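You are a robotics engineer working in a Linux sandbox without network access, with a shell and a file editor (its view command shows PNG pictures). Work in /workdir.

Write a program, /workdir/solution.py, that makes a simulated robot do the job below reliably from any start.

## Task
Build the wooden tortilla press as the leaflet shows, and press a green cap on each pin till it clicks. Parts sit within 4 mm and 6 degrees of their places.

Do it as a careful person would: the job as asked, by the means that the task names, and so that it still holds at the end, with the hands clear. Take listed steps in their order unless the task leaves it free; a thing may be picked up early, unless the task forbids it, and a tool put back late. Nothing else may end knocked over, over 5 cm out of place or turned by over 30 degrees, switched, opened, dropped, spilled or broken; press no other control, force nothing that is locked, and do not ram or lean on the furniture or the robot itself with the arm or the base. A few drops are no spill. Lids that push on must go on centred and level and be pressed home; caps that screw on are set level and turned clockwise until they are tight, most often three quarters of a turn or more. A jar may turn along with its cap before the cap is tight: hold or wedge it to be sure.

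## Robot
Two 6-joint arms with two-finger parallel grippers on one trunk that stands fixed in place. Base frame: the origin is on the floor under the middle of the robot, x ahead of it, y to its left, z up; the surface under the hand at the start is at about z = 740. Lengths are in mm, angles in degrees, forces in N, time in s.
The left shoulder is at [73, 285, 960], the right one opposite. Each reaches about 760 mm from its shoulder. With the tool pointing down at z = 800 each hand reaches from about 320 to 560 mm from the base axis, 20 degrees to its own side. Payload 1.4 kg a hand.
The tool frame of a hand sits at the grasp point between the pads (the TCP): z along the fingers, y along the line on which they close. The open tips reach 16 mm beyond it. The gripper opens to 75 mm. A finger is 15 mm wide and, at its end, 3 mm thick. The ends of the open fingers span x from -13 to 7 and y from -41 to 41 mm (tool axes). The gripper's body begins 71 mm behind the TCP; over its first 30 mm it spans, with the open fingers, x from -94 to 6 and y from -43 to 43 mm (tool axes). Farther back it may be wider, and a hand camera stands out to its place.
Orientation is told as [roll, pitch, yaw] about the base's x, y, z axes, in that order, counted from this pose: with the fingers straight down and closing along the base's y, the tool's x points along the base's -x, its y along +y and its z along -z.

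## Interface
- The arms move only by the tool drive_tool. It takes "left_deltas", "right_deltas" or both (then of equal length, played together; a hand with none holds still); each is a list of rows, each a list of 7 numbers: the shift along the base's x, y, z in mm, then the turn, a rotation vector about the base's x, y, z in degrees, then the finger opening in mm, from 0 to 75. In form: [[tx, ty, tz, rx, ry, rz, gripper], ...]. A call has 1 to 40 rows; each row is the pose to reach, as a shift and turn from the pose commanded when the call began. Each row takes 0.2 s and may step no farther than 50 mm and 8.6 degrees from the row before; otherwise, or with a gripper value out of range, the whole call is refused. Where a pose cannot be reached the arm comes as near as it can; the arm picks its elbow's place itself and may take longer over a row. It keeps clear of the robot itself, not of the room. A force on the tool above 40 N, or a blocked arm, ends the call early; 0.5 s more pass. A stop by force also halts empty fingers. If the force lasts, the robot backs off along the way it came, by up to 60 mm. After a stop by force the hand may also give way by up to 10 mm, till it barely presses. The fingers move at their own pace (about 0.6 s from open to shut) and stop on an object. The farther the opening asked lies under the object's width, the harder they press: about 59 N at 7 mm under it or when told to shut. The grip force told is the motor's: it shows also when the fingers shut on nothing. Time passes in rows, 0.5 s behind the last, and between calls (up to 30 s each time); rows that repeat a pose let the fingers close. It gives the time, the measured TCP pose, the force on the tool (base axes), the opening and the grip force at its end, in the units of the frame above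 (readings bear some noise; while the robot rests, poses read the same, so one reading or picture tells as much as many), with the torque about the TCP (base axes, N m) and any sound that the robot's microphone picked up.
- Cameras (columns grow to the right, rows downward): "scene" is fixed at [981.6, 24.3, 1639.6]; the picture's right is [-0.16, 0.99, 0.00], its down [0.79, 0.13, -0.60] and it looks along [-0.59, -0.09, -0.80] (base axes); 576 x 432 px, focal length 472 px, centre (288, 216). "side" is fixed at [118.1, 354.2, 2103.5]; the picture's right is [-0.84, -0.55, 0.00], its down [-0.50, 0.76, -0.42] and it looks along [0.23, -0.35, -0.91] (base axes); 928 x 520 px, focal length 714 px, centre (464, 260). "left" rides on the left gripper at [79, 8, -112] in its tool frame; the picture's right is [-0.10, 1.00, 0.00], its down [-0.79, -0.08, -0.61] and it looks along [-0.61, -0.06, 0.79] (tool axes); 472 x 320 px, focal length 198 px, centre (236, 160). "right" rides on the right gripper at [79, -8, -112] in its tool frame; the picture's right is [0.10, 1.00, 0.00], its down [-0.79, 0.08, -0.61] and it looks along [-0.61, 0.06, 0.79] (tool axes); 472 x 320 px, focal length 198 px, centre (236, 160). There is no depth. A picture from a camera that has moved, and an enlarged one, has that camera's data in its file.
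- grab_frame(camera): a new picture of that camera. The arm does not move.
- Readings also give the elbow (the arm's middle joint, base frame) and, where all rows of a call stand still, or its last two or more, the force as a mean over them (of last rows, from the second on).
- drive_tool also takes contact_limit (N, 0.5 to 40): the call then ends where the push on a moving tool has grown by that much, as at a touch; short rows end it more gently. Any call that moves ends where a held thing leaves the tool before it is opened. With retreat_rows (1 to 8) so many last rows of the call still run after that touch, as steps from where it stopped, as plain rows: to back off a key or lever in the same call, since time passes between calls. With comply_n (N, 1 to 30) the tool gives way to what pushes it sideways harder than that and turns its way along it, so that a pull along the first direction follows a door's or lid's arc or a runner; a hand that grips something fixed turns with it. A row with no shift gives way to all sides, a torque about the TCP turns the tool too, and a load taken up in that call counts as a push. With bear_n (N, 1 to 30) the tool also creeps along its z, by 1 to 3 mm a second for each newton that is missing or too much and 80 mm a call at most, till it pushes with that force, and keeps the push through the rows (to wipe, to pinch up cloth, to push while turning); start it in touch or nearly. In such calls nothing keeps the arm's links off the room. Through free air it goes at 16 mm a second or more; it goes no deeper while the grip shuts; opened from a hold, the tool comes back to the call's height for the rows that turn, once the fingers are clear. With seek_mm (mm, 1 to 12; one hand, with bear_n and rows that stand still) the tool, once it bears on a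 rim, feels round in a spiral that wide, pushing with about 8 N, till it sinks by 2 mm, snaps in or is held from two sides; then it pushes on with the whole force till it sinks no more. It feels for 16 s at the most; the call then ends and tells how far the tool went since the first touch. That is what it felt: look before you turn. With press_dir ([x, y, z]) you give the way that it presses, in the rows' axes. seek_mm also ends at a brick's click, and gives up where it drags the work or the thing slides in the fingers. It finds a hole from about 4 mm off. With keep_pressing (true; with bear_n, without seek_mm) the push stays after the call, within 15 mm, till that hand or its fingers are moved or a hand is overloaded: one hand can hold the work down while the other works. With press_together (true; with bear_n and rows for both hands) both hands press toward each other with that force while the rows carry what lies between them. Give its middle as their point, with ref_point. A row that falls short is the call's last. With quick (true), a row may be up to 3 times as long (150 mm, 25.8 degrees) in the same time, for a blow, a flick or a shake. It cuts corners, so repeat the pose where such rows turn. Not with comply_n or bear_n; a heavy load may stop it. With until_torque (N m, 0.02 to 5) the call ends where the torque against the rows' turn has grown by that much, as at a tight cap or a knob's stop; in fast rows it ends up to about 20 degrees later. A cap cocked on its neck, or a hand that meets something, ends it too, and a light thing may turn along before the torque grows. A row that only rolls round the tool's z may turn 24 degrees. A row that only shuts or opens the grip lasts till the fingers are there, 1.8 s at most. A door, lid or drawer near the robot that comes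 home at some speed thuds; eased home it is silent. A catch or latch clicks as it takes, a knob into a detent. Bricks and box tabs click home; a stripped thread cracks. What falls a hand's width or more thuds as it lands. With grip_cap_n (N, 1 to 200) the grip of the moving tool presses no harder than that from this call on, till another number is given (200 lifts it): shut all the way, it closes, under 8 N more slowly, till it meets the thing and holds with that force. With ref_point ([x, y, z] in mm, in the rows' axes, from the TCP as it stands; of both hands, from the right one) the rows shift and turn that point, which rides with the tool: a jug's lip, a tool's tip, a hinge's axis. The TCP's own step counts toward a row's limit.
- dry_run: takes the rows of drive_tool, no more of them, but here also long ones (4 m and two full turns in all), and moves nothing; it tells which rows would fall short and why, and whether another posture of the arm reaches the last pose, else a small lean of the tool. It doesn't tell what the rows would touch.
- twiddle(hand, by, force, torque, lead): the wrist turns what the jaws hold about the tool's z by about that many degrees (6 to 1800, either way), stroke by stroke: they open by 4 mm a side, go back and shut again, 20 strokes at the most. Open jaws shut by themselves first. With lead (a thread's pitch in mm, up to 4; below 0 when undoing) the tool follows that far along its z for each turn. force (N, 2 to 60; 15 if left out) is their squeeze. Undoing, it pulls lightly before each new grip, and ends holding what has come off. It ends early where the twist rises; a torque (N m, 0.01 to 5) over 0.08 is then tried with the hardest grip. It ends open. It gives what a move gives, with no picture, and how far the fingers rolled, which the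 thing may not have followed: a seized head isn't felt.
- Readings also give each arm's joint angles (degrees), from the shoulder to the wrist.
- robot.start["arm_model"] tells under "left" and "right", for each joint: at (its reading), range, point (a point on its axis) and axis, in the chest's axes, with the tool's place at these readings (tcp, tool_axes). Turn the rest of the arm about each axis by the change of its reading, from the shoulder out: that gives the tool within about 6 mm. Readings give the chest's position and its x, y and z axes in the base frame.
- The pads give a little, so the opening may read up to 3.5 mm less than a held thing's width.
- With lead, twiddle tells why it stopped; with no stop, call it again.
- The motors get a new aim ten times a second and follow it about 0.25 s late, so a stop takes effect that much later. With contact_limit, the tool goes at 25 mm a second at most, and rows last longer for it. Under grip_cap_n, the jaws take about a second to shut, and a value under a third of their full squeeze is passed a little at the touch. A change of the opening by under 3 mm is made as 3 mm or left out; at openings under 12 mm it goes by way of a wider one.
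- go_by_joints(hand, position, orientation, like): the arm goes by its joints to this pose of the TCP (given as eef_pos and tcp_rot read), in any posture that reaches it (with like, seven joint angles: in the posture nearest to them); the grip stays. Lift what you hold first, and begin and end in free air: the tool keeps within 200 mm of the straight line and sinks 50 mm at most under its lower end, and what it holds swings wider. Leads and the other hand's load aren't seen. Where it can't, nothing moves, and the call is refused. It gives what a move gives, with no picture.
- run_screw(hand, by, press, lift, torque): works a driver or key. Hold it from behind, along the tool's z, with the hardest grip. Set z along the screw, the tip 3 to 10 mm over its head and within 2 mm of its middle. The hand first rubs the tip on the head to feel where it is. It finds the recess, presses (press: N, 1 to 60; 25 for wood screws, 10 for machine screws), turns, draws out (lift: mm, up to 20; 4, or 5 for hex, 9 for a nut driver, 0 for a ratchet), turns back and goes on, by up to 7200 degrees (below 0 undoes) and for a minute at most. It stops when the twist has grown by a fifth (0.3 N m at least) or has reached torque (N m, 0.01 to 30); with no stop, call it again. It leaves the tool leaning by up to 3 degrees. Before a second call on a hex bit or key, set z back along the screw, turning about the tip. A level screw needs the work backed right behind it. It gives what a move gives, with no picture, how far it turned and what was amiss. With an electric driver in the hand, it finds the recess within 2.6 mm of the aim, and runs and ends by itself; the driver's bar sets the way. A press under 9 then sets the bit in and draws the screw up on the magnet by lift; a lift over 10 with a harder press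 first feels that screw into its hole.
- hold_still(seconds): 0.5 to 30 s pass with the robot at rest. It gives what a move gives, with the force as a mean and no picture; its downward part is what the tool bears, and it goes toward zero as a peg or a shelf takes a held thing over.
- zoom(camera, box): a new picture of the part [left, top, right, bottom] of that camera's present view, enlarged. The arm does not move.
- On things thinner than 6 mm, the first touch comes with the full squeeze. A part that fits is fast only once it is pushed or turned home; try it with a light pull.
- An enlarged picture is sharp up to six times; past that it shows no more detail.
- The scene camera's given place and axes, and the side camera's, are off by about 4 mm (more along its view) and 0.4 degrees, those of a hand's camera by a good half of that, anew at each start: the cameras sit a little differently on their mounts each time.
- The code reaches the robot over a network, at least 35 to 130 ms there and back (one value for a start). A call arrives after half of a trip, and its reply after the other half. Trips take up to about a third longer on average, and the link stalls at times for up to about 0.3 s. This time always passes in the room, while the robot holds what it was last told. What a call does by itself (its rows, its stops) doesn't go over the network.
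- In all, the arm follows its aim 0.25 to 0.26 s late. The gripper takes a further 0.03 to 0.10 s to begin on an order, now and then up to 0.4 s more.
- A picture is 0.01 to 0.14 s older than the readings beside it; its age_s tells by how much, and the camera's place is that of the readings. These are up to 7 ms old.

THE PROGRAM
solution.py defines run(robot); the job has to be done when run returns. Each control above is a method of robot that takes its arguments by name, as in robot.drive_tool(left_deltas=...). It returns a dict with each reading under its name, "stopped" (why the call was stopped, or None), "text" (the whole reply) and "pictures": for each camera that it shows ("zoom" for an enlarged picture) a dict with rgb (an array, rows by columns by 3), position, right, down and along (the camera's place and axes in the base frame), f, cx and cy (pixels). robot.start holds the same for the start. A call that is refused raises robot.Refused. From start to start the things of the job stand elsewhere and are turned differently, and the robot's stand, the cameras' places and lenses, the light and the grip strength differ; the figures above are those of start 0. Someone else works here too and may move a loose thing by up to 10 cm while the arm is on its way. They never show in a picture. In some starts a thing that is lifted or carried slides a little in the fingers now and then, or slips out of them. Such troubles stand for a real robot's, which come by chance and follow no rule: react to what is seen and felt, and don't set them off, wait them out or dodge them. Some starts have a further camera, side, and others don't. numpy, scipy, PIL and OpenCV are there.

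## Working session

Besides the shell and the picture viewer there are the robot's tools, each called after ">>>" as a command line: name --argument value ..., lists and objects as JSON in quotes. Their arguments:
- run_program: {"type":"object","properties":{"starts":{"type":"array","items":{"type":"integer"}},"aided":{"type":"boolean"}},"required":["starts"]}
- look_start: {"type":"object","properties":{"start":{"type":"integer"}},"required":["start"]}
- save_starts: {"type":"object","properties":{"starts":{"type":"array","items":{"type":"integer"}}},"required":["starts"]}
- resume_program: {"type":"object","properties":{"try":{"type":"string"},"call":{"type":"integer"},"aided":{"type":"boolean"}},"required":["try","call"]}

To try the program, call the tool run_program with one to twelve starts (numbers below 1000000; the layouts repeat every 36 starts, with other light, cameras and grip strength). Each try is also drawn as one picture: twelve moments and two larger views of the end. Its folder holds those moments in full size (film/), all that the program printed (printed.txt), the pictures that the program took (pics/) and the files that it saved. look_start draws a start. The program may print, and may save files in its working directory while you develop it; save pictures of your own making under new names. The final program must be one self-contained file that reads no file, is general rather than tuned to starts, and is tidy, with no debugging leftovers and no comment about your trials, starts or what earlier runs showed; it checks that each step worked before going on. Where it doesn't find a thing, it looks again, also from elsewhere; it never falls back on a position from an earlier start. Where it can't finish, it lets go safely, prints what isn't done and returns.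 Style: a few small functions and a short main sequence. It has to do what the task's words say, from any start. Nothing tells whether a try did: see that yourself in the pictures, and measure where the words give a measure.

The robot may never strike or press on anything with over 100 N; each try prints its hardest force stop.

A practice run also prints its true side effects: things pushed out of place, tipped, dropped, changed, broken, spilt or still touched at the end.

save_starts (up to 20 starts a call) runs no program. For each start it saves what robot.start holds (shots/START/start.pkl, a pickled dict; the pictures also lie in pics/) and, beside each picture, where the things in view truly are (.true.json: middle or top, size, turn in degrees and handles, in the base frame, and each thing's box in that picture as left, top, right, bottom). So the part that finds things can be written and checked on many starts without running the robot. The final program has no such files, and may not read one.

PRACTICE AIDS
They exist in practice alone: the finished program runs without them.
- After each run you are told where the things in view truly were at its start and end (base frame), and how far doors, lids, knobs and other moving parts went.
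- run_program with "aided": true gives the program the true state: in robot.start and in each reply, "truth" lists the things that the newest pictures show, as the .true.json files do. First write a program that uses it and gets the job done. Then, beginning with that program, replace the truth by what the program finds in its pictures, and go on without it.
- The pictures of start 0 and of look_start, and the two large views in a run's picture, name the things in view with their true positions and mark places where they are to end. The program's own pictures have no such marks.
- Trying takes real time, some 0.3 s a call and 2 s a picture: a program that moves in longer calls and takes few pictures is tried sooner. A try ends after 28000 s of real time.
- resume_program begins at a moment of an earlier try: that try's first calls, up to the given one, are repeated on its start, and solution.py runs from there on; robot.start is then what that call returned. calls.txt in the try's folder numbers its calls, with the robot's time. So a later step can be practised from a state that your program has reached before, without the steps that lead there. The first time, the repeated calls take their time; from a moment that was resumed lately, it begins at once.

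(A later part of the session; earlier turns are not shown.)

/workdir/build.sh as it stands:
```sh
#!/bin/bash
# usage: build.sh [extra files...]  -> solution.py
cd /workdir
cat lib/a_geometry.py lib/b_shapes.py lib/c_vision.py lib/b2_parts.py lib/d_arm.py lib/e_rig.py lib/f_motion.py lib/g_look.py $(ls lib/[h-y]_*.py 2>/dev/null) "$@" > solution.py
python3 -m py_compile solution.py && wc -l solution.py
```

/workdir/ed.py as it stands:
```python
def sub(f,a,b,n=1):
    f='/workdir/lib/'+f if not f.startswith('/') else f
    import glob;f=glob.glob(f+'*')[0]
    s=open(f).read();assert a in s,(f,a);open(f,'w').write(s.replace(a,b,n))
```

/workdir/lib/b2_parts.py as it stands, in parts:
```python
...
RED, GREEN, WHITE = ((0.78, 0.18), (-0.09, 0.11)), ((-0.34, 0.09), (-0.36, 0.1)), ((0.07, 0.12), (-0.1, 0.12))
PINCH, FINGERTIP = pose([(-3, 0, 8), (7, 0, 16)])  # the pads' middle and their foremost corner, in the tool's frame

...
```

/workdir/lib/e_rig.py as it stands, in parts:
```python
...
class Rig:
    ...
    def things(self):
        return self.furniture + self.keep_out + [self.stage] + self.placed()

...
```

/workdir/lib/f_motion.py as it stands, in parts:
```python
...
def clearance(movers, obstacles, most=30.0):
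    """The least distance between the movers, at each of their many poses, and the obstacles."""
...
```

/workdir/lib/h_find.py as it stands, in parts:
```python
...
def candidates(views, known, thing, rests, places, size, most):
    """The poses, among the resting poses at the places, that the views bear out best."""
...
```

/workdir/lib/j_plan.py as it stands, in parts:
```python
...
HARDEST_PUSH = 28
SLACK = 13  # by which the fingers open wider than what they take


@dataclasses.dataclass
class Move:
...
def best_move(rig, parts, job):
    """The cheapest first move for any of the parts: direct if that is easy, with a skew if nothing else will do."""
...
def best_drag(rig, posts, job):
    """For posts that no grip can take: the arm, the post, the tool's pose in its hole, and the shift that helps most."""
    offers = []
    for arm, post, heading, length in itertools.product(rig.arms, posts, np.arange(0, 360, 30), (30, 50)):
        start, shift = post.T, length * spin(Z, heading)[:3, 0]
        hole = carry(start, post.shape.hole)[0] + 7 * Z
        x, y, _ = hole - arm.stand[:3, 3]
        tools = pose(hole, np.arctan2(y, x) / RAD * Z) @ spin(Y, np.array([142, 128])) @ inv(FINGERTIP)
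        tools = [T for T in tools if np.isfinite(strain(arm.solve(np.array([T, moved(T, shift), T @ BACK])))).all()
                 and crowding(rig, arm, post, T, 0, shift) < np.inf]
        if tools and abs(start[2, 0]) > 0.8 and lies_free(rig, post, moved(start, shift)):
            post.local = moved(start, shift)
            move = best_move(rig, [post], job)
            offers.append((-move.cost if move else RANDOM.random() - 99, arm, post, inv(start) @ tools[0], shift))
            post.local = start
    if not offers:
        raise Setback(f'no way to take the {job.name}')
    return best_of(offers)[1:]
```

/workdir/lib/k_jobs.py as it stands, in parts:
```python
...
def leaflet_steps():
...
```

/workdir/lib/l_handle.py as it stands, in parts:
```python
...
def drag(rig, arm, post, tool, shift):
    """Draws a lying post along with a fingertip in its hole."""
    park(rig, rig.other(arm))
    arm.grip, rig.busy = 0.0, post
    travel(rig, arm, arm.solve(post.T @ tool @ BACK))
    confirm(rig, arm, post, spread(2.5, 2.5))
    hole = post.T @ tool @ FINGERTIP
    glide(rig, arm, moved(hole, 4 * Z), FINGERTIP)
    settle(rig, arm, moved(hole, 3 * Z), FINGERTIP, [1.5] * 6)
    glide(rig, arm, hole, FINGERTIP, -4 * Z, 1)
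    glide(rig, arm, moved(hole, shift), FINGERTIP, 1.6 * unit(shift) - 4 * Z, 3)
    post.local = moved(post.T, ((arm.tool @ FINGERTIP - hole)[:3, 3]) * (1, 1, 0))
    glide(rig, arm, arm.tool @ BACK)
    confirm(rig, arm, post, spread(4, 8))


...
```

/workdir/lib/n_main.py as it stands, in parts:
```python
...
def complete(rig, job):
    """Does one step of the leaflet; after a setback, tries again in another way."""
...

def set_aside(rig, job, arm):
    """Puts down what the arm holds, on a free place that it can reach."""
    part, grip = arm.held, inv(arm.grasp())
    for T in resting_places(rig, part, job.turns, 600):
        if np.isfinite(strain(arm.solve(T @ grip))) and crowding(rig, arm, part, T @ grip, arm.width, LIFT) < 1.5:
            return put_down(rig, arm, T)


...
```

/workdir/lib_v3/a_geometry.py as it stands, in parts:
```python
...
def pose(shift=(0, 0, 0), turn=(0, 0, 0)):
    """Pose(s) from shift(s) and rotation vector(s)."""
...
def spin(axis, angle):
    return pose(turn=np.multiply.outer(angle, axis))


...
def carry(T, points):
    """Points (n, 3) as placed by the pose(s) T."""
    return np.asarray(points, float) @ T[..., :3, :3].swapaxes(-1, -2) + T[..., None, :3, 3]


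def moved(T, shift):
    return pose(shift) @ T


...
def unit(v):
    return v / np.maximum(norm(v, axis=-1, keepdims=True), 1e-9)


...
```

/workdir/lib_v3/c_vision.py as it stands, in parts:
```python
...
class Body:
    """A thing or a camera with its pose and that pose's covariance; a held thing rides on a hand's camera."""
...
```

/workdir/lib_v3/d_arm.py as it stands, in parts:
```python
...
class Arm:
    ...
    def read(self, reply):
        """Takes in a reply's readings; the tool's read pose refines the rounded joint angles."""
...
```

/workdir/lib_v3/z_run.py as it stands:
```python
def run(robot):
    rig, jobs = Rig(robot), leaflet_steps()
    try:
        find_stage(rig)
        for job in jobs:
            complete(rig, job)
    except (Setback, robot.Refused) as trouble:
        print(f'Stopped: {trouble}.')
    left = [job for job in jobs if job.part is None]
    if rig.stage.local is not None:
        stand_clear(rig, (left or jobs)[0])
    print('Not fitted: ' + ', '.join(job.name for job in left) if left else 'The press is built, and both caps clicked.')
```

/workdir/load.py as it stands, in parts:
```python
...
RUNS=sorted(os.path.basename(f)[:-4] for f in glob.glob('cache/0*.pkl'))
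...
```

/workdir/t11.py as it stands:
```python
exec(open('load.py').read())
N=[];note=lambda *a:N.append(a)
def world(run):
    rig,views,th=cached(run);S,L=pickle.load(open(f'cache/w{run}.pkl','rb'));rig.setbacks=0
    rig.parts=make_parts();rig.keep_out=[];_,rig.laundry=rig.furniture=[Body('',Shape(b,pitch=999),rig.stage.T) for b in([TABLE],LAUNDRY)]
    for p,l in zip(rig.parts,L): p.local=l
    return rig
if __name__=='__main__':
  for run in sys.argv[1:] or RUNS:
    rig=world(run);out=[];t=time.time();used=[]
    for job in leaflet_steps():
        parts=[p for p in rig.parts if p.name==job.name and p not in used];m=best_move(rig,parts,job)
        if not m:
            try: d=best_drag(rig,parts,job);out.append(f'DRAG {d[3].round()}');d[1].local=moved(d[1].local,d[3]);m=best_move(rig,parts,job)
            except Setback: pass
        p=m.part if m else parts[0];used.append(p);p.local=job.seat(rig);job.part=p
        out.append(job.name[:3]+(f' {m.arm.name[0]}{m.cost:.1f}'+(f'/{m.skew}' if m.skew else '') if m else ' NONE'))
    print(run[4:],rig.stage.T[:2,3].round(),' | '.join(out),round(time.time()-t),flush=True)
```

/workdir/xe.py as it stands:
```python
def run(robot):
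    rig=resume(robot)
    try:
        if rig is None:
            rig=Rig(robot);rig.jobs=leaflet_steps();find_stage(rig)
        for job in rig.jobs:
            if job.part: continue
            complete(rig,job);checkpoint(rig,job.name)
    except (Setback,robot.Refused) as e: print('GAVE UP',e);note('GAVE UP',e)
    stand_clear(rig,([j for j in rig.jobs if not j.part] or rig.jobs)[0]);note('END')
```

```bash
cd /workdir; cat > t29.py <<'E'
exec(open('t11.py').read().split("if __name__")[0])
seed=int(sys.argv[1]);R=np.random.default_rng(seed)
for i in range(int(sys.argv[2])):
    run=RUNS[R.integers(len(RUNS))];rig=world(run);posts=[p for p in rig.parts if 'post' in p.name];p=posts[R.integers(4)]
    for o in posts:
        if o is not p and abs(o.T[2,2])<.9: o.local=None
    while True:
        xy=R.uniform((110,-430),(185,-180)) if R.random()<.65 else R.uniform((-150,-480),(120,-415))
        rest=p.rests[4+R.integers(2)] if R.random()<.85 else p.rests[2+R.integers(2)]
        T=rig.stage.T@pose([*xy,-12],R.uniform(0,360)*Z)@rest
        if clearance([Body('',p.shape,moved(T,2*Z)[None])],[t for t in rig.things() if t is not p])[0]>0: break
    p.local=T;r=T[:2,3]-(60,-300);ang=np.degrees(np.arccos(abs(unit(r)@unit(T[:2,2]))));job=[j for j in leaflet_steps() if j.name==p.name][0];out=[];t=time.time()
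    for k in range(3):
        m=best_move(rig,[p],job)
        if m: out.append(f'cost {m.cost:.1f} skew {m.skew} roll {np.degrees(np.arcsin(abs((p.T@m.grip)[2,1]))):.0f}');break
        try: d=best_drag(rig,[p],job);out.append(f'drag {d[3][:2].round()}');p.local=moved(p.local,d[3])
        except Setback: out.append('NONE');break
    print(rig.stage.T[:2,3].round(),p.name[0],xy.round(),'r',round(norm(r)),'off',round(ang),'flat' if abs(T[2,0])>.5 else 'edge',out,round(time.time()-t),flush=True)
E
export OMP_NUM_THREADS=1 OPENBLAS_NUM_THREADS=1; (timeout 550 python3 t29.py 1 30 > /tmp/a.txt 2>&1 &  timeout 550 python3 t29.py 2 30 > /tmp/b.txt 2>&1; wait); cat /tmp/a.txt /tmp/b.txt
```

```text
[535. -93.] s [ 151. -423.] r 662 off 33 flat ['cost 11.5 skew 0 roll 10'] 1
[486. -37.] t [ 166. -360.] r 602 off 2 flat ['cost 11.3 skew 0 roll 10'] 1
[493. -42.] s [ 157. -236.] r 590 off 32 flat ['cost 7.9 skew 0 roll 0'] 0
[546. -92.] t [ 144. -414.] r 664 off 52 flat ['cost 15.3 skew -43 roll 0'] 5
[486. -37.] s [ 174. -215.] r 603 off 75 edge ['cost 14.1 skew -43 roll 0'] 7
[545. -98.] t [ 158. -250.] r 646 off 82 flat ['drag [ -0. -50.]', 'drag [-25. -43.]', 'cost 15.9 skew -43 roll 0'] 76
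[543.  57.] s [ 154. -424.] r 640 off 56 flat ['drag [-26.  15.]', 'cost 13.2 skew 25 roll 0'] 39
[494.  58.] t [ 172. -389.] r 607 off 72 flat ['cost 11.6 skew 0 roll 10'] 1
[442. 206.] s [ 139. -249.] r 582 off 74 flat ['cost 9.9 skew 0 roll 0'] 0
[535. -93.] t [ -58. -445.] r 479 off 28 flat ['cost 14.5 skew 0 roll 10'] 1
[496. 153.] t [ 182. -330.] r 630 off 66 flat ['cost 12.6 skew 35 roll 0'] 4
[486. -37.] t [ 181. -380.] r 619 off 51 edge ['NONE'] 9
[493. -42.] s [ 133. -180.] r 571 off 62 flat ['cost 10.2 skew 0 roll 0'] 0
[543.  57.] s [  20. -456.] r 512 off 8 flat ['cost 10.2 skew 0 roll 10'] 1
[492. -48.] t [ 164. -361.] r 606 off 73 flat ['cost 12.2 skew -25 roll 0'] 2
[492. -48.] s [ 155. -365.] r 598 off 65 flat ['cost 11.5 skew 0 roll 10'] 1
[545. -98.] t [ 145. -209.] r 631 off 62 flat ['NONE'] 5
[492. -48.] s [ 182. -242.] r 614 off 47 flat ['NONE'] 5
[496. 153.] t [ 176. -325.] r 624 off 32 flat ['cost 8.7 skew 0 roll 0'] 0
[494.  58.] s [ 145. -407.] r 581 off 47 flat ['cost 9.1 skew 0 roll 0'] 1
[496. 153.] t [ 167. -414.] r 604 off 14 flat ['cost 8.7 skew 0 roll 0'] 0
[543.  57.] t [ 181. -268.] r 669 off 16 flat ['NONE'] 5
[438. -44.] t [ 170. -363.] r 558 off 80 flat ['cost 11.6 skew 0 roll 10'] 1
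[486. -37.] s [  74. -468.] r 543 off 87 flat ['drag [-43.  25.]', 'cost 10.1 skew 0 roll 0'] 32
[544.   7.] t [ 149. -310.] r 633 off 79 flat ['drag [-25. -43.]', 'cost 13.3 skew 35 roll 0'] 108
[438. -44.] s [ -11. -460.] r 419 off 24 flat ['drag [-15.  26.]', 'cost 7.6 skew 0 roll 0'] 59
[493. -42.] t [ 147. -421.] r 603 off 46 flat ['cost 9.9 skew 15 roll 0'] 3
[492. -48.] t [ 181. -227.] r 613 off 80 edge ['NONE'] 6
[438. -44.] s [ 129. -405.] r 527 off 66 flat ['cost 8.9 skew 0 roll 0'] 1
[545. -98.] t [ 181. -190.] r 667 off 81 flat ['NONE'] 6
[486. -37.] t [ 171. -407.] r 616 off 81 flat ['drag [15. 26.]', 'drag [-25. -43.]', 'drag [25. 43.]'] 61
[493. -42.] s [ 159. -289.] r 593 off 21 flat ['NONE'] 8
[491. 159.] s [ -16. -435.] r 416 off 5 flat ['cost 9.8 skew 0 roll 0'] 1
[492. -48.] t [ 180. -242.] r 612 off 2 flat ['NONE'] 6
[545. -98.] s [ 162. -291.] r 654 off 65 flat ['NONE'] 5
[535. -93.] s [ 184. -319.] r 667 off 27 flat ['cost 10.7 skew 0 roll 10'] 1
[493. -42.] t [ 149. -428.] r 607 off 5 flat ['cost 8.6 skew 0 roll 0'] 0
[438. -44.] s [ 131. -203.] r 512 off 75 edge ['cost 8.7 skew 0 roll 0'] 1
[491. 159.] t [ 168. -414.] r 601 off 56 flat ['cost 11.2 skew 0 roll 10'] 1
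[535. -93.] s [  64. -477.] r 602 off 22 edge ['cost 11.8 skew 0 roll 0'] 1
[544.   7.] t [ 157. -334.] r 641 off 61 flat ['cost 10.6 skew 0 roll 10'] 1
[486. -37.] s [ 176. -290.] r 604 off 20 flat ['cost 8.8 skew 0 roll 0'] 0
[438. -44.] s [ 145. -225.] r 523 off 24 flat ['cost 8.6 skew 0 roll 0'] 0
[544.   7.] s [ 157. -257.] r 643 off 39 edge ['cost 11.1 skew 15 roll 0'] 3
[543.  57.] s [ 182. -252.] r 673 off 19 flat ['NONE'] 4
[493. -42.] t [ 142. -356.] r 583 off 65 flat ['cost 13.4 skew 0 roll 10'] 1
[544.   7.] t [ 125. -414.] r 618 off 15 flat ['cost 8.6 skew 0 roll 0'] 0
[544.   7.] s [ 166. -419.] r 660 off 5 flat ['cost 9.4 skew 0 roll 0'] 0
[543.  57.] t [  48. -463.] r 540 off 27 flat ['cost 7.5 skew 0 roll 0'] 1
[543.  57.] s [ 147. -369.] r 629 off 26 flat ['NONE'] 6
[494.  58.] s [ -55. -438.] r 388 off 54 flat ['cost 11.6 skew 0 roll 10'] 1
[544.   7.] s [ 134. -385.] r 623 off 72 flat ['cost 13.7 skew -35 roll 0'] 4
[545. -98.] t [ 167. -339.] r 667 off 20 flat ['cost 9.9 skew 0 roll 0'] 0
[543.  57.] t [  76. -457.] r 567 off 28 flat ['cost 8.3 skew 0 roll 0'] 0
[438. -44.] s [ 143. -375.] r 533 off 83 edge ['cost 9.8 skew -15 roll 0'] 2
[442. 206.] s [ 143. -253.] r 584 off 28 flat ['cost 7.6 skew 0 roll 0'] 0
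[492. -48.] t [ 164. -404.] r 616 off 74 flat ['cost 12.1 skew -25 roll 0'] 2
[543.  57.] t [ 170. -338.] r 653 off 26 edge ['NONE'] 6
[438. -44.] t [ 161. -398.] r 556 off 66 flat ['cost 7.9 skew 0 roll 0'] 1
[438. -44.] t [ 156. -397.] r 552 off 88 flat ['cost 10.7 skew 0 roll 10'] 1
```

```bash
cd /workdir; cat > t30.py <<'E'
exec(open('t11.py').read().split("if __name__")[0])
for run in RUNS:
    rig=world(run);l=rig.parts[0];T=inv(rig.stage.T)@l.T
    print(run,carry(T,[(-151,-210,0),(-151,210,0),(151,-210,0),(151,210,0)]).round().tolist())
E
python3 t30.py
```

```text
015_start38 [[179.0, 127.0, -5.0], [142.0, -292.0, -3.0], [336.0, 114.0, 252.0], [299.0, -304.0, 254.0]]
015_start40 [[313.0, -106.0, 257.0], [364.0, 311.0, 254.0], [163.0, -89.0, -5.0], [214.0, 328.0, -8.0]]
015_start42 [[240.0, -328.0, -7.0], [134.0, 78.0, -8.0], [385.0, -289.0, 255.0], [279.0, 117.0, 254.0]]
015_start43 [[139.0, -282.0, -6.0], [212.0, 132.0, -7.0], [288.0, -307.0, 255.0], [361.0, 106.0, 255.0]]
015_start45 [[187.0, -227.0, -8.0], [206.0, 193.0, -7.0], [337.0, -234.0, 254.0], [356.0, 185.0, 255.0]]
015_start47 [[227.0, -318.0, -6.0], [169.0, 98.0, -7.0], [377.0, -297.0, 255.0], [320.0, 119.0, 254.0]]
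015_start75 [[223.0, -168.0, -6.0], [206.0, 252.0, -7.0], [373.0, -161.0, 255.0], [357.0, 258.0, 254.0]]
015_start77 [[243.0, -139.0, -7.0], [207.0, 280.0, -7.0], [394.0, -126.0, 254.0], [358.0, 293.0, 254.0]]
016_start36 [[339.0, 145.0, 254.0], [350.0, -275.0, 254.0], [188.0, 141.0, -7.0], [198.0, -279.0, -7.0]]
016_start49 [[145.0, -296.0, -8.0], [156.0, 124.0, -7.0], [292.0, -301.0, 255.0], [304.0, 119.0, 257.0]]
016_start50 [[242.0, -105.0, -6.0], [169.0, 309.0, -9.0], [390.0, -77.0, 256.0], [317.0, 337.0, 253.0]]
016_start51 [[212.0, -140.0, -7.0], [173.0, 279.0, -7.0], [362.0, -125.0, 255.0], [323.0, 293.0, 254.0]]
016_start52 [[167.0, -111.0, -7.0], [128.0, 307.0, -7.0], [317.0, -97.0, 255.0], [277.0, 321.0, 255.0]]
016_start53 [[239.0, -180.0, -6.0], [190.0, 237.0, -7.0], [388.0, -163.0, 256.0], [339.0, 254.0, 256.0]]
```

```bash
cd /workdir; python3 - <<'E'
from ed import sub
sub('/workdir/t29.py', "if o is not p and abs(o.T[2,2])<.9: o.local=None", "if o is not p: o.local=None")
sub('/workdir/t29.py', "[0]>0: break", "[0]>0 and clearance([Body('',p.shape,moved(T,np.outer(range(10,150,20),-X)))],rig.parts[:1]).min()>5: break")
sub('n_m', "def set_aside(", '''def next_job(rig, jobs):
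    """The next step of the leaflet; of the posts, those that stand upright go first."""
    left = [job for job in jobs if job.part is None]
    easy = [job for job in left if 'post' in job.name and any(abs(part.T[2, 2]) > 0.9 for part in job.candidates(rig))]
    return (easy or left or [None])[0]


def set_aside(''')
sub('z_r', """        for job in jobs:
            complete(rig, job)""", """        while job := next_job(rig, jobs):
            complete(rig, job)""")
sub('/workdir/xe.py', """        for job in rig.jobs:
            if job.part: continue
""", """        while job:=next_job(rig,rig.jobs):
""")
E
export OMP_NUM_THREADS=1 OPENBLAS_NUM_THREADS=1; (timeout 570 python3 t29.py 3 50 > /tmp/a.txt 2>&1 &  timeout 570 python3 t29.py 4 50 > /tmp/b.txt 2>&1; wait); cat /tmp/a.txt /tmp/b.txt | wc -l; cat /tmp/a.txt /tmp/b.txt | grep -E "drag|NONE|Error"
```

```text
100
[535. -93.] t [ 165. -191.] r 640 off 69 flat ['drag [-15.  26.]', 'cost 12.8 skew -43 roll 0'] 79
[546. -92.] t [ 125. -385.] r 636 off 73 flat ['drag [-26. -15.]', 'cost 13.0 skew 43 roll 0'] 89
[535. -93.] s [ 160. -349.] r 650 off 65 flat ['NONE'] 5
[545. -98.] t [ 176. -399.] r 691 off 84 flat ['NONE'] 6
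[486. -37.] s [ 171. -277.] r 598 off 76 flat ['drag [-25. -43.]', 'cost 10.2 skew 0 roll 10'] 96
[545. -98.] t [  94. -454.] r 633 off 62 flat ['drag [-43.  25.]', 'cost 11.4 skew 0 roll 10'] 32
[494.  58.] t [ 125. -204.] r 580 off 67 flat ['drag [ 25. -43.]', 'cost 7.0 skew 0 roll 10'] 132
[546. -92.] s [ 165. -295.] r 657 off 86 flat ['NONE'] 5
[544.   7.] t [ 149. -398.] r 640 off 78 flat ['drag [-50.   0.]', 'cost 11.9 skew 0 roll 10'] 52
[535. -93.] s [ 175. -316.] r 658 off 65 flat ['NONE'] 5
[535. -93.] s [  93. -474.] r 627 off 80 edge ['NONE'] 7
[494.  58.] t [ 125. -232.] r 573 off 80 flat ['drag [ 15. -26.]', 'cost 11.4 skew 0 roll 10'] 155
```

```bash
cd /workdir; python3 - <<'E'
from ed import sub
sub('b2_', "PINCH, FINGERTIP = pose([(-3, 0, 8), (7, 0, 16)])  # the pads' middle and their foremost corner, in the tool's frame", "PINCH = pose((-3, 0, 8))  # the pads' middle in the tool's frame")
sub('j_p', "@ spin(Y, np.array([142, 128])) @ inv(FINGERTIP)", "@ POKES")
sub('j_p', "SLACK = 13  # by which the fingers open wider than what they take\n", """SLACK = 13  # by which the fingers open wider than what they take
# tool poses that point away from the shoulder, with a corner of the fingertips at the origin
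POKES = spin(Z, np.array([0, 0, 180])) @ spin(Y, np.array([142, 134, 212])) @ pose([(-7, 0, -16), (-7, 0, -16), (7, 0, -16)])
""")
s=open('lib/l_handle.py').read().replace('FINGERTIP','PINCH');open('lib/l_handle.py','w').write(s)
E
export OMP_NUM_THREADS=1 OPENBLAS_NUM_THREADS=1; (timeout 570 python3 t29.py 3 50 > /tmp/a.txt 2>&1 &  timeout 570 python3 t29.py 4 50 > /tmp/b.txt 2>&1; wait); cat /tmp/a.txt /tmp/b.txt | wc -l; cat /tmp/a.txt /tmp/b.txt | grep -E "drag|NONE|Error"
```

```text
94
[535. -93.] t [ 165. -191.] r 640 off 69 flat ['drag [-15.  26.]', 'cost 12.8 skew -43 roll 0'] 75
[546. -92.] t [ 125. -385.] r 636 off 73 flat ['drag [-26. -15.]', 'cost 13.0 skew 43 roll 0'] 123
[535. -93.] s [ 160. -349.] r 650 off 65 flat ['drag [-43. -25.]', 'cost 13.7 skew 35 roll 0'] 66
[545. -98.] t [ 176. -399.] r 691 off 84 flat ['NONE'] 5
[486. -37.] s [ 171. -277.] r 598 off 76 flat ['drag [-25. -43.]', 'cost 10.2 skew 0 roll 10'] 81
[545. -98.] t [  94. -454.] r 633 off 62 flat ['drag [-43.  25.]', 'cost 11.4 skew 0 roll 10'] 50
[494.  58.] t [ 125. -204.] r 580 off 67 flat ['drag [ 25. -43.]', 'cost 7.0 skew 0 roll 10'] 128
[546. -92.] s [ 165. -295.] r 657 off 86 flat ['drag [-26. -15.]', 'drag [-15.  26.]', 'drag [ 26. -15.]'] 252
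[544.   7.] t [ 149. -398.] r 640 off 78 flat ['drag [-50.   0.]', 'cost 11.9 skew 0 roll 10'] 48
[535. -93.] s [ 175. -316.] r 658 off 65 flat ['NONE'] 4
[535. -93.] s [  93. -474.] r 627 off 80 edge ['NONE'] 6
```

```bash
cd /workdir; ./build.sh xe.py devlog.py
```

```text
1824 solution.py
```

>>> run_program --starts '[111,79,73,74,76,80,82,84,85,86,87,89]' --aided true

```text
start 111: the program ran to its end; ended at 818 s after 647 calls; force stops 0; side effects: none; picture: runs/029_start111/film.png
truly, at the start (base frame, mm): short post middle [447.0, -486.0, 789.0], turned 13.0 degrees; short post middle [399.0, -206.0, 789.0], turned -114.0 degrees; tall post middle [385.0, -450.0, 802.0], turned -100.0 degrees; tall post middle [577.0, -546.0, 767.0], turned -42.0 degrees; press lid middle [570.0, 186.0, 775.0], turned 36.0 degrees; press lever middle [342.0, 18.0, 764.0], turned -97.0 degrees; hinge pin middle [485.0, -305.0, 762.0], turned -90.0 degrees; hinge pin middle [485.0, -375.0, 762.0], turned -90.0 degrees; pin cap middle [387.0, -305.0, 762.0], turned -90.0 degrees; pin cap middle [387.0, -375.0, 762.0], turned -90.0 degrees; tortilla press work board middle [477.0, -95.0, 753.0], turned -90.0 degrees; press bed middle [542.0, -95.0, 766.0], turned -90.0 degrees; folded teal t-shirt middle [463.0, -668.0, 771.0], turned -89.0 degrees; folded white t-shirt middle [461.0, -665.0, 750.0], turned -91.0 degrees
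truly, at the end (base frame, mm): short post middle [564.0, 17.0, 793.0], turned 90.0 degrees; short post middle [521.0, 17.0, 793.0], turned -90.0 degrees; tall post middle [565.0, -207.0, 806.0], turned -90.0 degrees; tall post middle [521.0, -207.0, 806.0], turned 90.0 degrees; press lid middle [543.0, -71.0, 803.0], turned -90.0 degrees; press lever middle [544.0, -85.0, 838.0], turned -90.0 degrees; hinge pin middle [541.0, -208.0, 838.0], turned -91.0 degrees; hinge pin middle [541.0, 17.0, 812.0], turned -88.0 degrees; pin cap middle [583.0, -208.0, 838.0], turned -89.0 degrees; pin cap middle [583.0, 19.0, 812.0], turned -88.0 degrees; folded teal t-shirt middle [463.0, -668.0, 771.0], turned -89.0 degrees; folded white t-shirt middle [461.0, -665.0, 750.0], turned -91.0 degrees

start 79: the program ran to its end; ended at 1321 s after 919 calls; force stops 0; side effects: none; picture: runs/029_start79/film.png
truly, at the start (base frame, mm): short post middle [659.0, -221.0, 747.0], turned 3.0 degrees; short post middle [323.0, -267.0, 789.0], turned -121.0 degrees; tall post middle [629.0, -285.0, 802.0], turned -88.0 degrees; tall post middle [468.0, -283.0, 802.0], turned 46.0 degrees; press lid middle [529.0, 288.0, 775.0], turned -179.0 degrees; press lever middle [378.0, 210.0, 764.0], turned -92.0 degrees; hinge pin middle [485.0, -155.0, 762.0], turned -90.0 degrees; hinge pin middle [485.0, -225.0, 762.0], turned -90.0 degrees; pin cap middle [386.0, -155.0, 762.0], turned -90.0 degrees; pin cap middle [386.0, -225.0, 762.0], turned -90.0 degrees; folded teal t-shirt middle [463.0, -518.0, 771.0], turned -89.0 degrees; folded white t-shirt middle [461.0, -515.0, 750.0], turned -91.0 degrees; tortilla press work board middle [477.0, 55.0,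 753.0], turned -90.0 degrees; press bed middle [542.0, 55.0, 766.0], turned -90.0 degrees
truly, at the end (base frame, mm): short post middle [521.0, 167.0, 793.0], turned 90.0 degrees; short post middle [564.0, 167.0, 794.0], turned -90.0 degrees; tall post middle [520.0, -57.0, 806.0], turned -90.0 degrees; tall post middle [565.0, -57.0, 806.0], turned 90.0 degrees; press lid middle [541.0, 79.0, 803.0], turned -91.0 degrees; press lever middle [544.0, 65.0, 838.0], turned -90.0 degrees; hinge pin middle [541.0, 167.0, 812.0], turned -89.0 degrees; hinge pin middle [541.0, -58.0, 838.0], turned -90.0 degrees; pin cap middle [583.0, 168.0, 812.0], turned -89.0 degrees; pin cap middle [583.0, -58.0, 838.0], turned -90.0 degrees; folded teal t-shirt middle [463.0, -518.0, 771.0], turned -89.0 degrees; folded white t-shirt middle [461.0, -515.0, 750.0], turned -91.0 degrees
short post: the short post is not where it should be
short post: a move fell short

start 73: the program ran to its end; ended at 902 s after 735 calls; force stops 0; side effects: none; picture: runs/029_start73/film.png
truly, at the start (base frame, mm): short post middle [354.0, -271.0, 789.0], turned -167.0 degrees; short post middle [486.0, -121.0, 789.0], turned -13.0 degrees; tall post middle [437.0, -303.0, 802.0], turned -121.0 degrees; tall post middle [498.0, -361.0, 790.0], turned 146.0 degrees; press lid middle [532.0, 345.0, 775.0], turned -103.0 degrees; press lever middle [337.0, 126.0, 764.0], turned -90.0 degrees; hinge pin middle [435.0, -155.0, 762.0], turned -90.0 degrees; hinge pin middle [435.0, -225.0, 762.0], turned -90.0 degrees; pin cap middle [336.0, -155.0, 762.0], turned -90.0 degrees; pin cap middle [336.0, -225.0, 762.0], turned -90.0 degrees; tortilla press work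 board middle [427.0, 55.0, 753.0], turned -90.0 degrees; press bed middle [492.0, 55.0, 766.0], turned -90.0 degrees; folded teal t-shirt middle [413.0, -518.0, 771.0], turned -89.0 degrees; folded white t-shirt middle [411.0, -515.0, 750.0], turned -91.0 degrees; leaflet middle [737.0, -68.0, 873.0], turned -91.0 degrees
truly, at the end (base frame, mm): short post middle [515.0, 167.0, 794.0], turned -90.0 degrees; short post middle [471.0, 167.0, 793.0], turned -89.0 degrees; tall post middle [515.0, -57.0, 806.0], turned -90.0 degrees; tall post middle [471.0, -57.0, 806.0], turned 90.0 degrees; press lid middle [493.0, 77.0, 803.0], turned -90.0 degrees; press lever middle [494.0, 65.0, 838.0], turned -90.0 degrees; hinge pin middle [491.0, 166.0, 812.0], turned -89.0 degrees; hinge pin middle [491.0, -58.0, 838.0], turned -90.0 degrees; pin cap middle [532.0, 166.0, 812.0], turned -90.0 degrees; pin cap middle [533.0, -58.0, 838.0], turned -89.0 degrees; folded teal t-shirt middle [413.0, -518.0, 771.0], turned -89.0 degrees; folded white t-shirt middle [411.0, -515.0, 750.0], turned -91.0 degrees

start 74: the program ran to its end; ended at 822 s after 698 calls; force stops 0; side effects: none; picture: runs/029_start74/film.png
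truly, at the start (base frame, mm): short post middle [586.0, -381.0, 789.0], turned -8.0 degrees; short post middle [404.0, -429.0, 789.0], turned 36.0 degrees; tall post middle [368.0, -366.0, 802.0], turned 7.0 degrees; tall post middle [364.0, -212.0, 802.0], turned -78.0 degrees; press lid middle [534.0, 242.0, 775.0], turned 178.0 degrees; press lever middle [313.0, 11.0, 764.0], turned -73.0 degrees; hinge pin middle [435.0, -255.0, 762.0], turned -90.0 degrees; hinge pin middle [435.0, -325.0, 762.0], turned -90.0 degrees; pin cap middle [336.0, -255.0, 762.0], turned -90.0 degrees; pin cap middle [336.0, -325.0, 762.0], turned -90.0 degrees; tortilla press work board middle [427.0, -45.0, 753.0], turned -90.0 degrees; press bed middle [492.0, -45.0, 766.0], turned -90.0 degrees; folded teal t-shirt middle [413.0, -618.0, 771.0], turned -89.0 degrees; folded white t-shirt middle [411.0, -615.0, 750.0], turned -91.0 degrees
truly, at the end (base frame, mm): short post middle [515.0, 67.0, 794.0], turned 90.0 degrees; short post middle [471.0, 67.0, 793.0], turned 90.0 degrees; tall post middle [471.0, -157.0, 806.0], turned 90.0 degrees; tall post middle [515.0, -157.0, 806.0], turned -90.0 degrees; press lid middle [493.0, -22.0, 803.0], turned -90.0 degrees; press lever middle [494.0, -34.0, 838.0], turned -90.0 degrees; hinge pin middle [492.0, 67.0, 812.0], turned -90.0 degrees; hinge pin middle [491.0, -157.0, 838.0], turned -92.0 degrees; pin cap middle [533.0, -159.0, 838.0], turned -91.0 degrees; pin cap middle [533.0, 67.0, 812.0], turned -91.0 degrees; folded teal t-shirt middle [413.0, -618.0, 771.0], turned -89.0 degrees; folded white t-shirt middle [411.0, -615.0, 750.0], turned -91.0 degrees

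start 76: the program ran to its end; ended at 723 s after 601 calls; force stops 0; side effects: none; picture: runs/029_start76/film.png
truly, at the start (base frame, mm): short post middle [453.0, -222.0, 789.0], turned -161.0 degrees; short post middle [266.0, 117.0, 789.0], turned 48.0 degrees; tall post middle [606.0, 5.0, 790.0], turned 2.0 degrees; tall post middle [413.0, -237.0, 802.0], turned -94.0 degrees; press lid middle [477.0, 440.0, 775.0], turned -90.0 degrees; press lever middle [337.0, 226.0, 764.0], turned -90.0 degrees; hinge pin middle [435.0, -55.0, 762.0], turned -90.0 degrees; hinge pin middle [435.0, -125.0, 762.0], turned -90.0 degrees; pin cap middle [336.0, -55.0, 762.0], turned -90.0 degrees; pin cap middle [336.0, -125.0, 762.0], turned -90.0 degrees; tortilla press work board middle [427.0, 155.0, 753.0], turned -90.0 degrees; folded teal t-shirt middle [413.0, -418.0, 771.0], turned -89.0 degrees; press bed middle [492.0, 155.0, 766.0], turned -90.0 degrees; folded white t-shirt middle [411.0, -415.0, 750.0], turned -91.0 degrees
truly, at the end (base frame, mm): short post middle [514.0, 267.0, 793.0], turned -90.0 degrees; short post middle [471.0, 267.0, 793.0], turned 91.0 degrees; tall post middle [471.0, 43.0, 806.0], turned 90.0 degrees; tall post middle [515.0, 43.0, 806.0], turned -90.0 degrees; press lid middle [492.0, 179.0, 803.0], turned -90.0 degrees; press lever middle [493.0, 165.0, 838.0], turned -89.0 degrees; hinge pin middle [491.0, 267.0, 812.0], turned -89.0 degrees; hinge pin middle [491.0, 42.0, 838.0], turned -90.0 degrees; pin cap middle [532.0, 268.0, 812.0], turned -89.0 degrees; pin cap middle [533.0, 42.0, 838.0], turned -88.0 degrees; folded teal t-shirt middle [413.0, -418.0, 771.0], turned -89.0 degrees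; folded white t-shirt middle [411.0, -415.0, 750.0], turned -91.0 degrees; tortilla press work board middle [427.0, 155.0, 753.0], turned -90.0 degrees; press bed middle [493.0, 155.0, 766.0], turned -90.0 degrees
cap: no way to back the pin

start 80: the program ran to its end; ended at 1455 s after 1338 calls; force stops 0; side effects: none; picture: runs/029_start80/film.png
truly, at the start (base frame, mm): short post middle [475.0, -434.0, 789.0], turned 21.0 degrees; short post middle [396.0, -213.0, 789.0], turned 28.0 degrees; tall post middle [562.0, -462.0, 790.0], turned 3.0 degrees; tall post middle [418.0, -441.0, 802.0], turned -21.0 degrees; press lid middle [538.0, 251.0, 775.0], turned -109.0 degrees; press lever middle [317.0, 171.0, 764.0], turned -78.0 degrees; hinge pin middle [435.0, -255.0, 762.0], turned -90.0 degrees; hinge pin middle [435.0, -325.0, 762.0], turned -90.0 degrees; pin cap middle [336.0, -255.0, 762.0], turned -90.0 degrees; pin cap middle [336.0, -325.0, 762.0], turned -90.0 degrees; tortilla press work board middle [427.0, -45.0, 753.0], turned -90.0 degrees; press bed middle [492.0, -45.0, 766.0], turned -90.0 degrees; folded teal t-shirt middle [413.0, -618.0, 771.0], turned -89.0 degrees; folded white t-shirt middle [411.0, -615.0, 750.0], turned -91.0 degrees
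truly, at the end (base frame, mm): short post middle [471.0, 67.0, 793.0], turned 90.0 degrees; short post middle [515.0, 67.0, 794.0], turned 90.0 degrees; tall post middle [471.0, -157.0, 806.0], turned 90.0 degrees; tall post middle [515.0, -157.0, 806.0], turned 90.0 degrees; press lid middle [494.0, -23.0, 803.0], turned -90.0 degrees; press lever middle [495.0, -36.0, 838.0], turned -90.0 degrees; hinge pin middle [492.0, -158.0, 838.0], turned -90.0 degrees; hinge pin middle [491.0, 66.0, 812.0], turned -89.0 degrees; pin cap middle [533.0, 67.0, 812.0], turned -90.0 degrees; pin cap middle [534.0, -158.0, 838.0], turned -89.0 degrees; folded teal t-shirt middle [413.0, -618.0, 771.0], turned -89.0 degrees; folded white t-shirt middle [411.0, -615.0, 750.0], turned -91.0 degrees
lid: stopped in row 10 (left hand): the held thing left the tool; the commanded pose is now the measured one
lid: the lid does not go in
lid: the lid does not go in
lid: the lid does not go in

start 82: the program ran to its end; ended at 838 s after 642 calls; force stops 0; side effects: none; picture: runs/029_start82/film.png
truly, at the start (base frame, mm): short post middle [397.0, -374.0, 789.0], turned 154.0 degrees; short post middle [441.0, -379.0, 789.0], turned -101.0 degrees; tall post middle [579.0, -247.0, 756.0], turned -106.0 degrees; tall post middle [561.0, -403.0, 790.0], turned -177.0 degrees; press lid middle [396.0, 283.0, 775.0], turned 95.0 degrees; press lever middle [260.0, -12.0, 764.0], turned 103.0 degrees; hinge pin middle [385.0, -205.0, 762.0], turned -90.0 degrees; hinge pin middle [385.0, -275.0, 762.0], turned -90.0 degrees; pin cap middle [286.0, -205.0, 762.0], turned -90.0 degrees; pin cap middle [286.0, -275.0, 762.0], turned -90.0 degrees; tortilla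 press work board middle [377.0, 5.0, 753.0], turned -90.0 degrees; press bed middle [442.0, 5.0, 766.0], turned -90.0 degrees; folded teal t-shirt middle [363.0, -568.0, 771.0], turned -89.0 degrees; folded white t-shirt middle [361.0, -565.0, 750.0], turned -91.0 degrees; yellow t-shirt middle [610.0, -551.0, 768.0], its own corners (two of the hem, then the upper outer ends) [[547.0, -533.0, 742.0], [575.0, -620.0, 742.0], [606.0, -647.0, 741.0], [566.0, -469.0, 741.0]], the middle of its top edge [709.0, -572.0, 742.0], 20% lying open; leaflet middle [677.0, 90.0, 873.0], turned -90.0 degrees
truly, at the end (base frame, mm): short post middle [464.0, 117.0, 793.0], turned -90.0 degrees; short post middle [421.0, 117.0, 793.0], turned -91.0 degrees; tall post middle [421.0, -107.0, 806.0], turned -90.0 degrees; tall post middle [464.0, -107.0, 806.0], turned -90.0 degrees; press lid middle [442.0, 29.0, 803.0], turned -90.0 degrees; press lever middle [443.0, 15.0, 838.0], turned -90.0 degrees; hinge pin middle [442.0, -108.0, 838.0], turned -90.0 degrees; hinge pin middle [442.0, 117.0, 812.0], turned -91.0 degrees; pin cap middle [483.0, -108.0, 838.0], turned -90.0 degrees; pin cap middle [483.0, 117.0, 812.0], turned -91.0 degrees; folded teal t-shirt middle [363.0, -568.0, 771.0], turned -89.0 degrees; folded white t-shirt middle [361.0, -565.0, 750.0], turned -91.0 degrees; yellow t-shirt middle [610.0, -551.0, 768.0], its own corners (two of the hem, then the upper outer ends) [[547.0, -533.0, 742.0], [575.0, -620.0, 742.0], [606.0, -647.0, 741.0], [566.0, -469.0, 741.0]], the middle of its top edge [709.0, -572.0, 742.0], 20% lying open

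start 84: the program ran to its end; ended at 847 s after 628 calls; force stops 0; side effects: none; picture: runs/029_start84/film.png
truly, at the start (base frame, mm): short post middle [339.0, -207.0, 789.0], turned -167.0 degrees; short post middle [633.0, -260.0, 747.0], turned 75.0 degrees; tall post middle [607.0, -23.0, 790.0], turned -58.0 degrees; tall post middle [606.0, -463.0, 790.0], turned -31.0 degrees; press lid middle [491.0, 237.0, 775.0], turned 78.0 degrees; press lever middle [314.0, 47.0, 764.0], turned -99.0 degrees; hinge pin middle [435.0, -255.0, 762.0], turned -90.0 degrees; hinge pin middle [435.0, -325.0, 762.0], turned -90.0 degrees; pin cap middle [336.0, -255.0, 762.0], turned -90.0 degrees; pin cap middle [336.0, -325.0, 762.0], turned -90.0 degrees; tortilla press work board middle [427.0, -45.0, 753.0], turned -90.0 degrees; press bed middle [492.0, -45.0, 766.0], turned -90.0 degrees
truly, at the end (base frame, mm): short post middle [515.0, 67.0, 794.0], turned -90.0 degrees; short post middle [471.0, 67.0, 793.0], turned -90.0 degrees; tall post middle [515.0, -157.0, 806.0], turned -90.0 degrees; tall post middle [471.0, -157.0, 806.0], turned 90.0 degrees; press lid middle [492.0, -21.0, 803.0], turned -91.0 degrees; press lever middle [494.0, -34.0, 838.0], turned -90.0 degrees; hinge pin middle [492.0, 67.0, 812.0], turned -91.0 degrees; hinge pin middle [491.0, -158.0, 838.0], turned -91.0 degrees; pin cap middle [533.0, 67.0, 812.0], turned -91.0 degrees; pin cap middle [532.0, -158.0, 838.0], turned -91.0 degrees; folded teal t-shirt middle [413.0, -618.0, 771.0], turned -89.0 degrees; folded white t-shirt middle [411.0, -615.0, 750.0], turned -91.0 degrees

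start 85: the program ran to its end; ended at 1049 s after 952 calls; force stops 0; side effects: none; picture: runs/029_start85/film.png
truly, at the start (base frame, mm): short post middle [333.0, -228.0, 789.0], turned -10.0 degrees; short post middle [291.0, 108.0, 789.0], turned -151.0 degrees; tall post middle [379.0, 146.0, 802.0], turned 86.0 degrees; tall post middle [281.0, -170.0, 802.0], turned -97.0 degrees; press lid middle [529.0, 434.0, 775.0], turned 159.0 degrees; press lever middle [279.0, 283.0, 764.0], turned -91.0 degrees; hinge pin middle [435.0, -55.0, 762.0], turned -90.0 degrees; hinge pin middle [435.0, -125.0, 762.0], turned -90.0 degrees; pin cap middle [336.0, -55.0, 762.0], turned -90.0 degrees; pin cap middle [336.0, -125.0, 762.0], turned -90.0 degrees; tortilla press work board middle [427.0, 155.0, 753.0], turned -90.0 degrees; press bed middle [492.0, 155.0, 766.0], turned -90.0 degrees; folded teal t-shirt middle [413.0, -418.0, 771.0], turned -89.0 degrees; folded white t-shirt middle [411.0, -415.0, 750.0], turned -91.0 degrees
truly, at the end (base frame, mm): short post middle [471.0, 267.0, 793.0], turned 91.0 degrees; short post middle [515.0, 267.0, 793.0], turned -90.0 degrees; tall post middle [516.0, 42.0, 806.0], turned 90.0 degrees; tall post middle [472.0, 42.0, 806.0], turned -90.0 degrees; press lid middle [494.0, 179.0, 803.0], turned -90.0 degrees; press lever middle [495.0, 165.0, 838.0], turned -89.0 degrees; hinge pin middle [491.0, 267.0, 812.0], turned -89.0 degrees; hinge pin middle [493.0, 42.0, 838.0], turned -89.0 degrees; pin cap middle [533.0, 268.0, 812.0], turned -89.0 degrees; pin cap middle [534.0, 42.0, 838.0], turned -89.0 degrees; folded teal t-shirt middle [413.0, -418.0, 771.0], turned -89.0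 degrees; folded white t-shirt middle [411.0, -415.0, 750.0], turned -91.0 degrees; tortilla press work board middle [428.0, 155.0, 753.0], turned -90.0 degrees; press bed middle [493.0, 155.0, 766.0], turned -90.0 degrees
tall post: stopped in row 10 (left hand): the held thing left the tool; the commanded pose is now the measured one
lever: the lever is not where it should be
lever: stopped in row 1 (left hand): the held thing left the tool; the commanded pose is now the measured one
lever: the lever does not go in

start 86: the program ran to its end; ended at 772 s after 645 calls; force stops 0; side effects: none; picture: runs/029_start86/film.png
truly, at the start (base frame, mm): short post middle [631.0, -394.0, 747.0], turned -70.0 degrees; short post middle [377.0, -216.0, 789.0], turned -34.0 degrees; tall post middle [272.0, -253.0, 802.0], turned 51.0 degrees; tall post middle [585.0, -347.0, 802.0], turned 175.0 degrees; press lid middle [520.0, 202.0, 775.0], turned -9.0 degrees; press lever middle [337.0, 26.0, 764.0], turned -90.0 degrees; hinge pin middle [435.0, -255.0, 762.0], turned -90.0 degrees; hinge pin middle [435.0, -325.0, 762.0], turned -90.0 degrees; pin cap middle [336.0, -255.0, 762.0], turned -90.0 degrees; pin cap middle [336.0, -325.0, 762.0], turned -90.0 degrees; tortilla press work board middle [427.0, -45.0, 753.0], turned -90.0 degrees; press bed middle [492.0, -45.0, 766.0], turned -90.0 degrees; folded teal t-shirt middle [413.0, -618.0, 771.0], turned -89.0 degrees; folded white t-shirt middle [411.0, -615.0, 750.0], turned -91.0 degrees
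truly, at the end (base frame, mm): short post middle [470.0, 67.0, 793.0], turned -90.0 degrees; short post middle [514.0, 67.0, 794.0], turned -90.0 degrees; tall post middle [470.0, -158.0, 806.0], turned 90.0 degrees; tall post middle [515.0, -157.0, 806.0], turned -90.0 degrees; press lid middle [491.0, -22.0, 803.0], turned -90.0 degrees; press lever middle [494.0, -35.0, 838.0], turned -90.0 degrees; hinge pin middle [491.0, -158.0, 838.0], turned -90.0 degrees; hinge pin middle [491.0, 67.0, 812.0], turned -89.0 degrees; pin cap middle [533.0, -158.0, 838.0], turned -89.0 degrees; pin cap middle [533.0, 68.0, 812.0], turned -90.0 degrees; folded teal t-shirt middle [413.0, -618.0, 771.0], turned -89.0 degrees; folded white t-shirt middle [411.0, -615.0, 750.0], turned -91.0 degrees

start 87: the program ran to its end; ended at 1051 s after 855 calls; force stops 0; side effects: none; picture: runs/029_start87/film.png
truly, at the start (base frame, mm): short post middle [587.0, -440.0, 789.0], turned -95.0 degrees; short post middle [409.0, -422.0, 789.0], turned 29.0 degrees; tall post middle [655.0, -343.0, 747.0], turned -87.0 degrees; tall post middle [292.0, -200.0, 802.0], turned -121.0 degrees; press lid middle [494.0, 266.0, 775.0], turned -132.0 degrees; press lever middle [302.0, 120.0, 764.0], turned -79.0 degrees; hinge pin middle [435.0, -255.0, 762.0], turned -90.0 degrees; hinge pin middle [435.0, -325.0, 762.0], turned -90.0 degrees; pin cap middle [336.0, -255.0, 762.0], turned -90.0 degrees; pin cap middle [336.0, -325.0, 762.0], turned -90.0 degrees; tortilla press work board middle [427.0, -45.0, 753.0], turned -90.0 degrees; press bed middle [492.0, -45.0, 766.0], turned -90.0 degrees; folded teal t-shirt middle [413.0, -618.0, 771.0],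 turned -89.0 degrees; folded white t-shirt middle [411.0, -615.0, 750.0], turned -91.0 degrees
truly, at the end (base frame, mm): short post middle [471.0, 67.0, 793.0], turned -90.0 degrees; short post middle [514.0, 67.0, 794.0], turned 90.0 degrees; tall post middle [471.0, -157.0, 806.0], turned -90.0 degrees; tall post middle [515.0, -157.0, 806.0], turned -90.0 degrees; press lid middle [493.0, -21.0, 803.0], turned -90.0 degrees; press lever middle [494.0, -34.0, 838.0], turned -90.0 degrees; hinge pin middle [491.0, -158.0, 838.0], turned -90.0 degrees; hinge pin middle [491.0, 68.0, 812.0], turned -89.0 degrees; pin cap middle [533.0, 68.0, 812.0], turned -90.0 degrees; pin cap middle [533.0, -158.0, 838.0], turned -89.0 degrees; folded teal t-shirt middle [413.0, -618.0, 771.0], turned -89.0 degrees; folded white t-shirt middle [411.0, -615.0, 750.0], turned -91.0 degrees

start 89: the program ran to its end; ended at 1097 s after 895 calls; force stops 0; side effects: none; picture: runs/029_start89/film.png
truly, at the start (base frame, mm): short post middle [723.0, -371.0, 756.0], turned 166.0 degrees; short post middle [426.0, -310.0, 789.0], turned -178.0 degrees; tall post middle [478.0, -365.0, 802.0], turned 9.0 degrees; tall post middle [526.0, -323.0, 802.0], turned -47.0 degrees; press lid middle [581.0, 273.0, 775.0], turned -85.0 degrees; press lever middle [333.0, 110.0, 764.0], turned 97.0 degrees; hinge pin middle [485.0, -205.0, 762.0], turned -90.0 degrees; hinge pin middle [485.0, -275.0, 762.0], turned -90.0 degrees; pin cap middle [386.0, -205.0, 762.0], turned -90.0 degrees; pin cap middle [386.0, -275.0, 762.0], turned -90.0 degrees; tortilla press work board middle [477.0, 5.0, 753.0], turned -90.0 degrees; press bed middle [542.0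, 5.0, 766.0], turned -90.0 degrees; folded teal t-shirt middle [463.0, -568.0, 771.0], turned -89.0 degrees; folded white t-shirt middle [461.0, -565.0, 750.0], turned -91.0 degrees
truly, at the end (base frame, mm): short post middle [522.0, 117.0, 793.0], turned 90.0 degrees; short post middle [566.0, 117.0, 794.0], turned -90.0 degrees; tall post middle [522.0, -108.0, 806.0], turned 90.0 degrees; tall post middle [566.0, -108.0, 806.0], turned -90.0 degrees; press lid middle [546.0, 29.0, 803.0], turned -89.0 degrees; press lever middle [545.0, 14.0, 838.0], turned -90.0 degrees; hinge pin middle [543.0, -109.0, 838.0], turned -90.0 degrees; hinge pin middle [542.0, 117.0, 812.0], turned -88.0 degrees; pin cap middle [585.0, -109.0, 838.0], turned -89.0 degrees; pin cap middle [583.0, 118.0, 812.0], turned -89.0 degrees; folded teal t-shirt middle [463.0, -568.0, 771.0], turned -89.0 degrees; folded white t-shirt middle [461.0, -565.0, 750.0], turned -91.0 degrees
lid: out of the left arm's reach
cap: the cap does not go in
```

```bash
cd /workdir; for r in runs/029_*; do echo "$r snaps $(grep -c 'heard: snap' $r/notes.txt) other: $(grep TEXT $r/notes.txt | grep -v snap | tr '\n' ' ' | cut -c1-200) clickforces $(grep -E 'push .*True' $r/notes.txt | awk '{print $3}' | tr '\n' ' ') $(grep -c GAVE $r/notes.txt)"; done; grep -E "SETBACK" runs/029_*/notes.txt | cut -c1-150
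```

```text
runs/029_start111 snaps 2 other:  clickforces 20.0 6 16.0 6  0
runs/029_start73 snaps 2 other:  clickforces 20.0 6 12.0 6  0
runs/029_start74 snaps 2 other:  clickforces 18.0 6 14.0 6  0
runs/029_start76 snaps 2 other:  clickforces 22.0 6 16.0 6  0
runs/029_start79 snaps 2 other:  clickforces 20.0 6 20.0 6  0
runs/029_start80 snaps 2 other:  clickforces 14.0 6 18.0 6  0
runs/029_start82 snaps 2 other:  clickforces 18.0 6 22.0 6  0
runs/029_start84 snaps 2 other:  clickforces 20.0 6 18.0 6  0
runs/029_start85 snaps 2 other:  clickforces 16.0 6 18.0 6  0
runs/029_start86 snaps 2 other:  clickforces 16.0 6 16.0 6  0
runs/029_start87 snaps 2 other:  clickforces 18.0 6 14.0 6  0
runs/029_start89 snaps 2 other:  clickforces 14.0 6 14.0 6  0
runs/029_start76/notes.txt:487 SETBACK no way to back the pin
runs/029_start79/notes.txt:305 SETBACK the short post is not where it should be
runs/029_start79/notes.txt:404 SETBACK a move fell short
runs/029_start80/notes.txt:220 SETBACK stopped in row 10 (left hand): the held thing left the tool; the commanded pose is now the measured one
runs/029_start80/notes.txt:452 SETBACK the lid does not go in
runs/029_start80/notes.txt:630 SETBACK the lid does not go in
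runs/029_start80/notes.txt:809 SETBACK the lid does not go in
runs/029_start85/notes.txt:132 SETBACK stopped in row 10 (left hand): the held thing left the tool; the commanded pose is now the measured one
runs/029_start85/notes.txt:476 SETBACK the lever is not where it should be
runs/029_start85/notes.txt:481 SETBACK stopped in row 1 (left hand): the held thing left the tool; the commanded pose is now the measured one
runs/029_start85/notes.txt:689 SETBACK the lever does not go in
runs/029_start89/notes.txt:331 SETBACK out of the left arm's reach
runs/029_start89/notes.txt:839 SETBACK the cap does not go in
```

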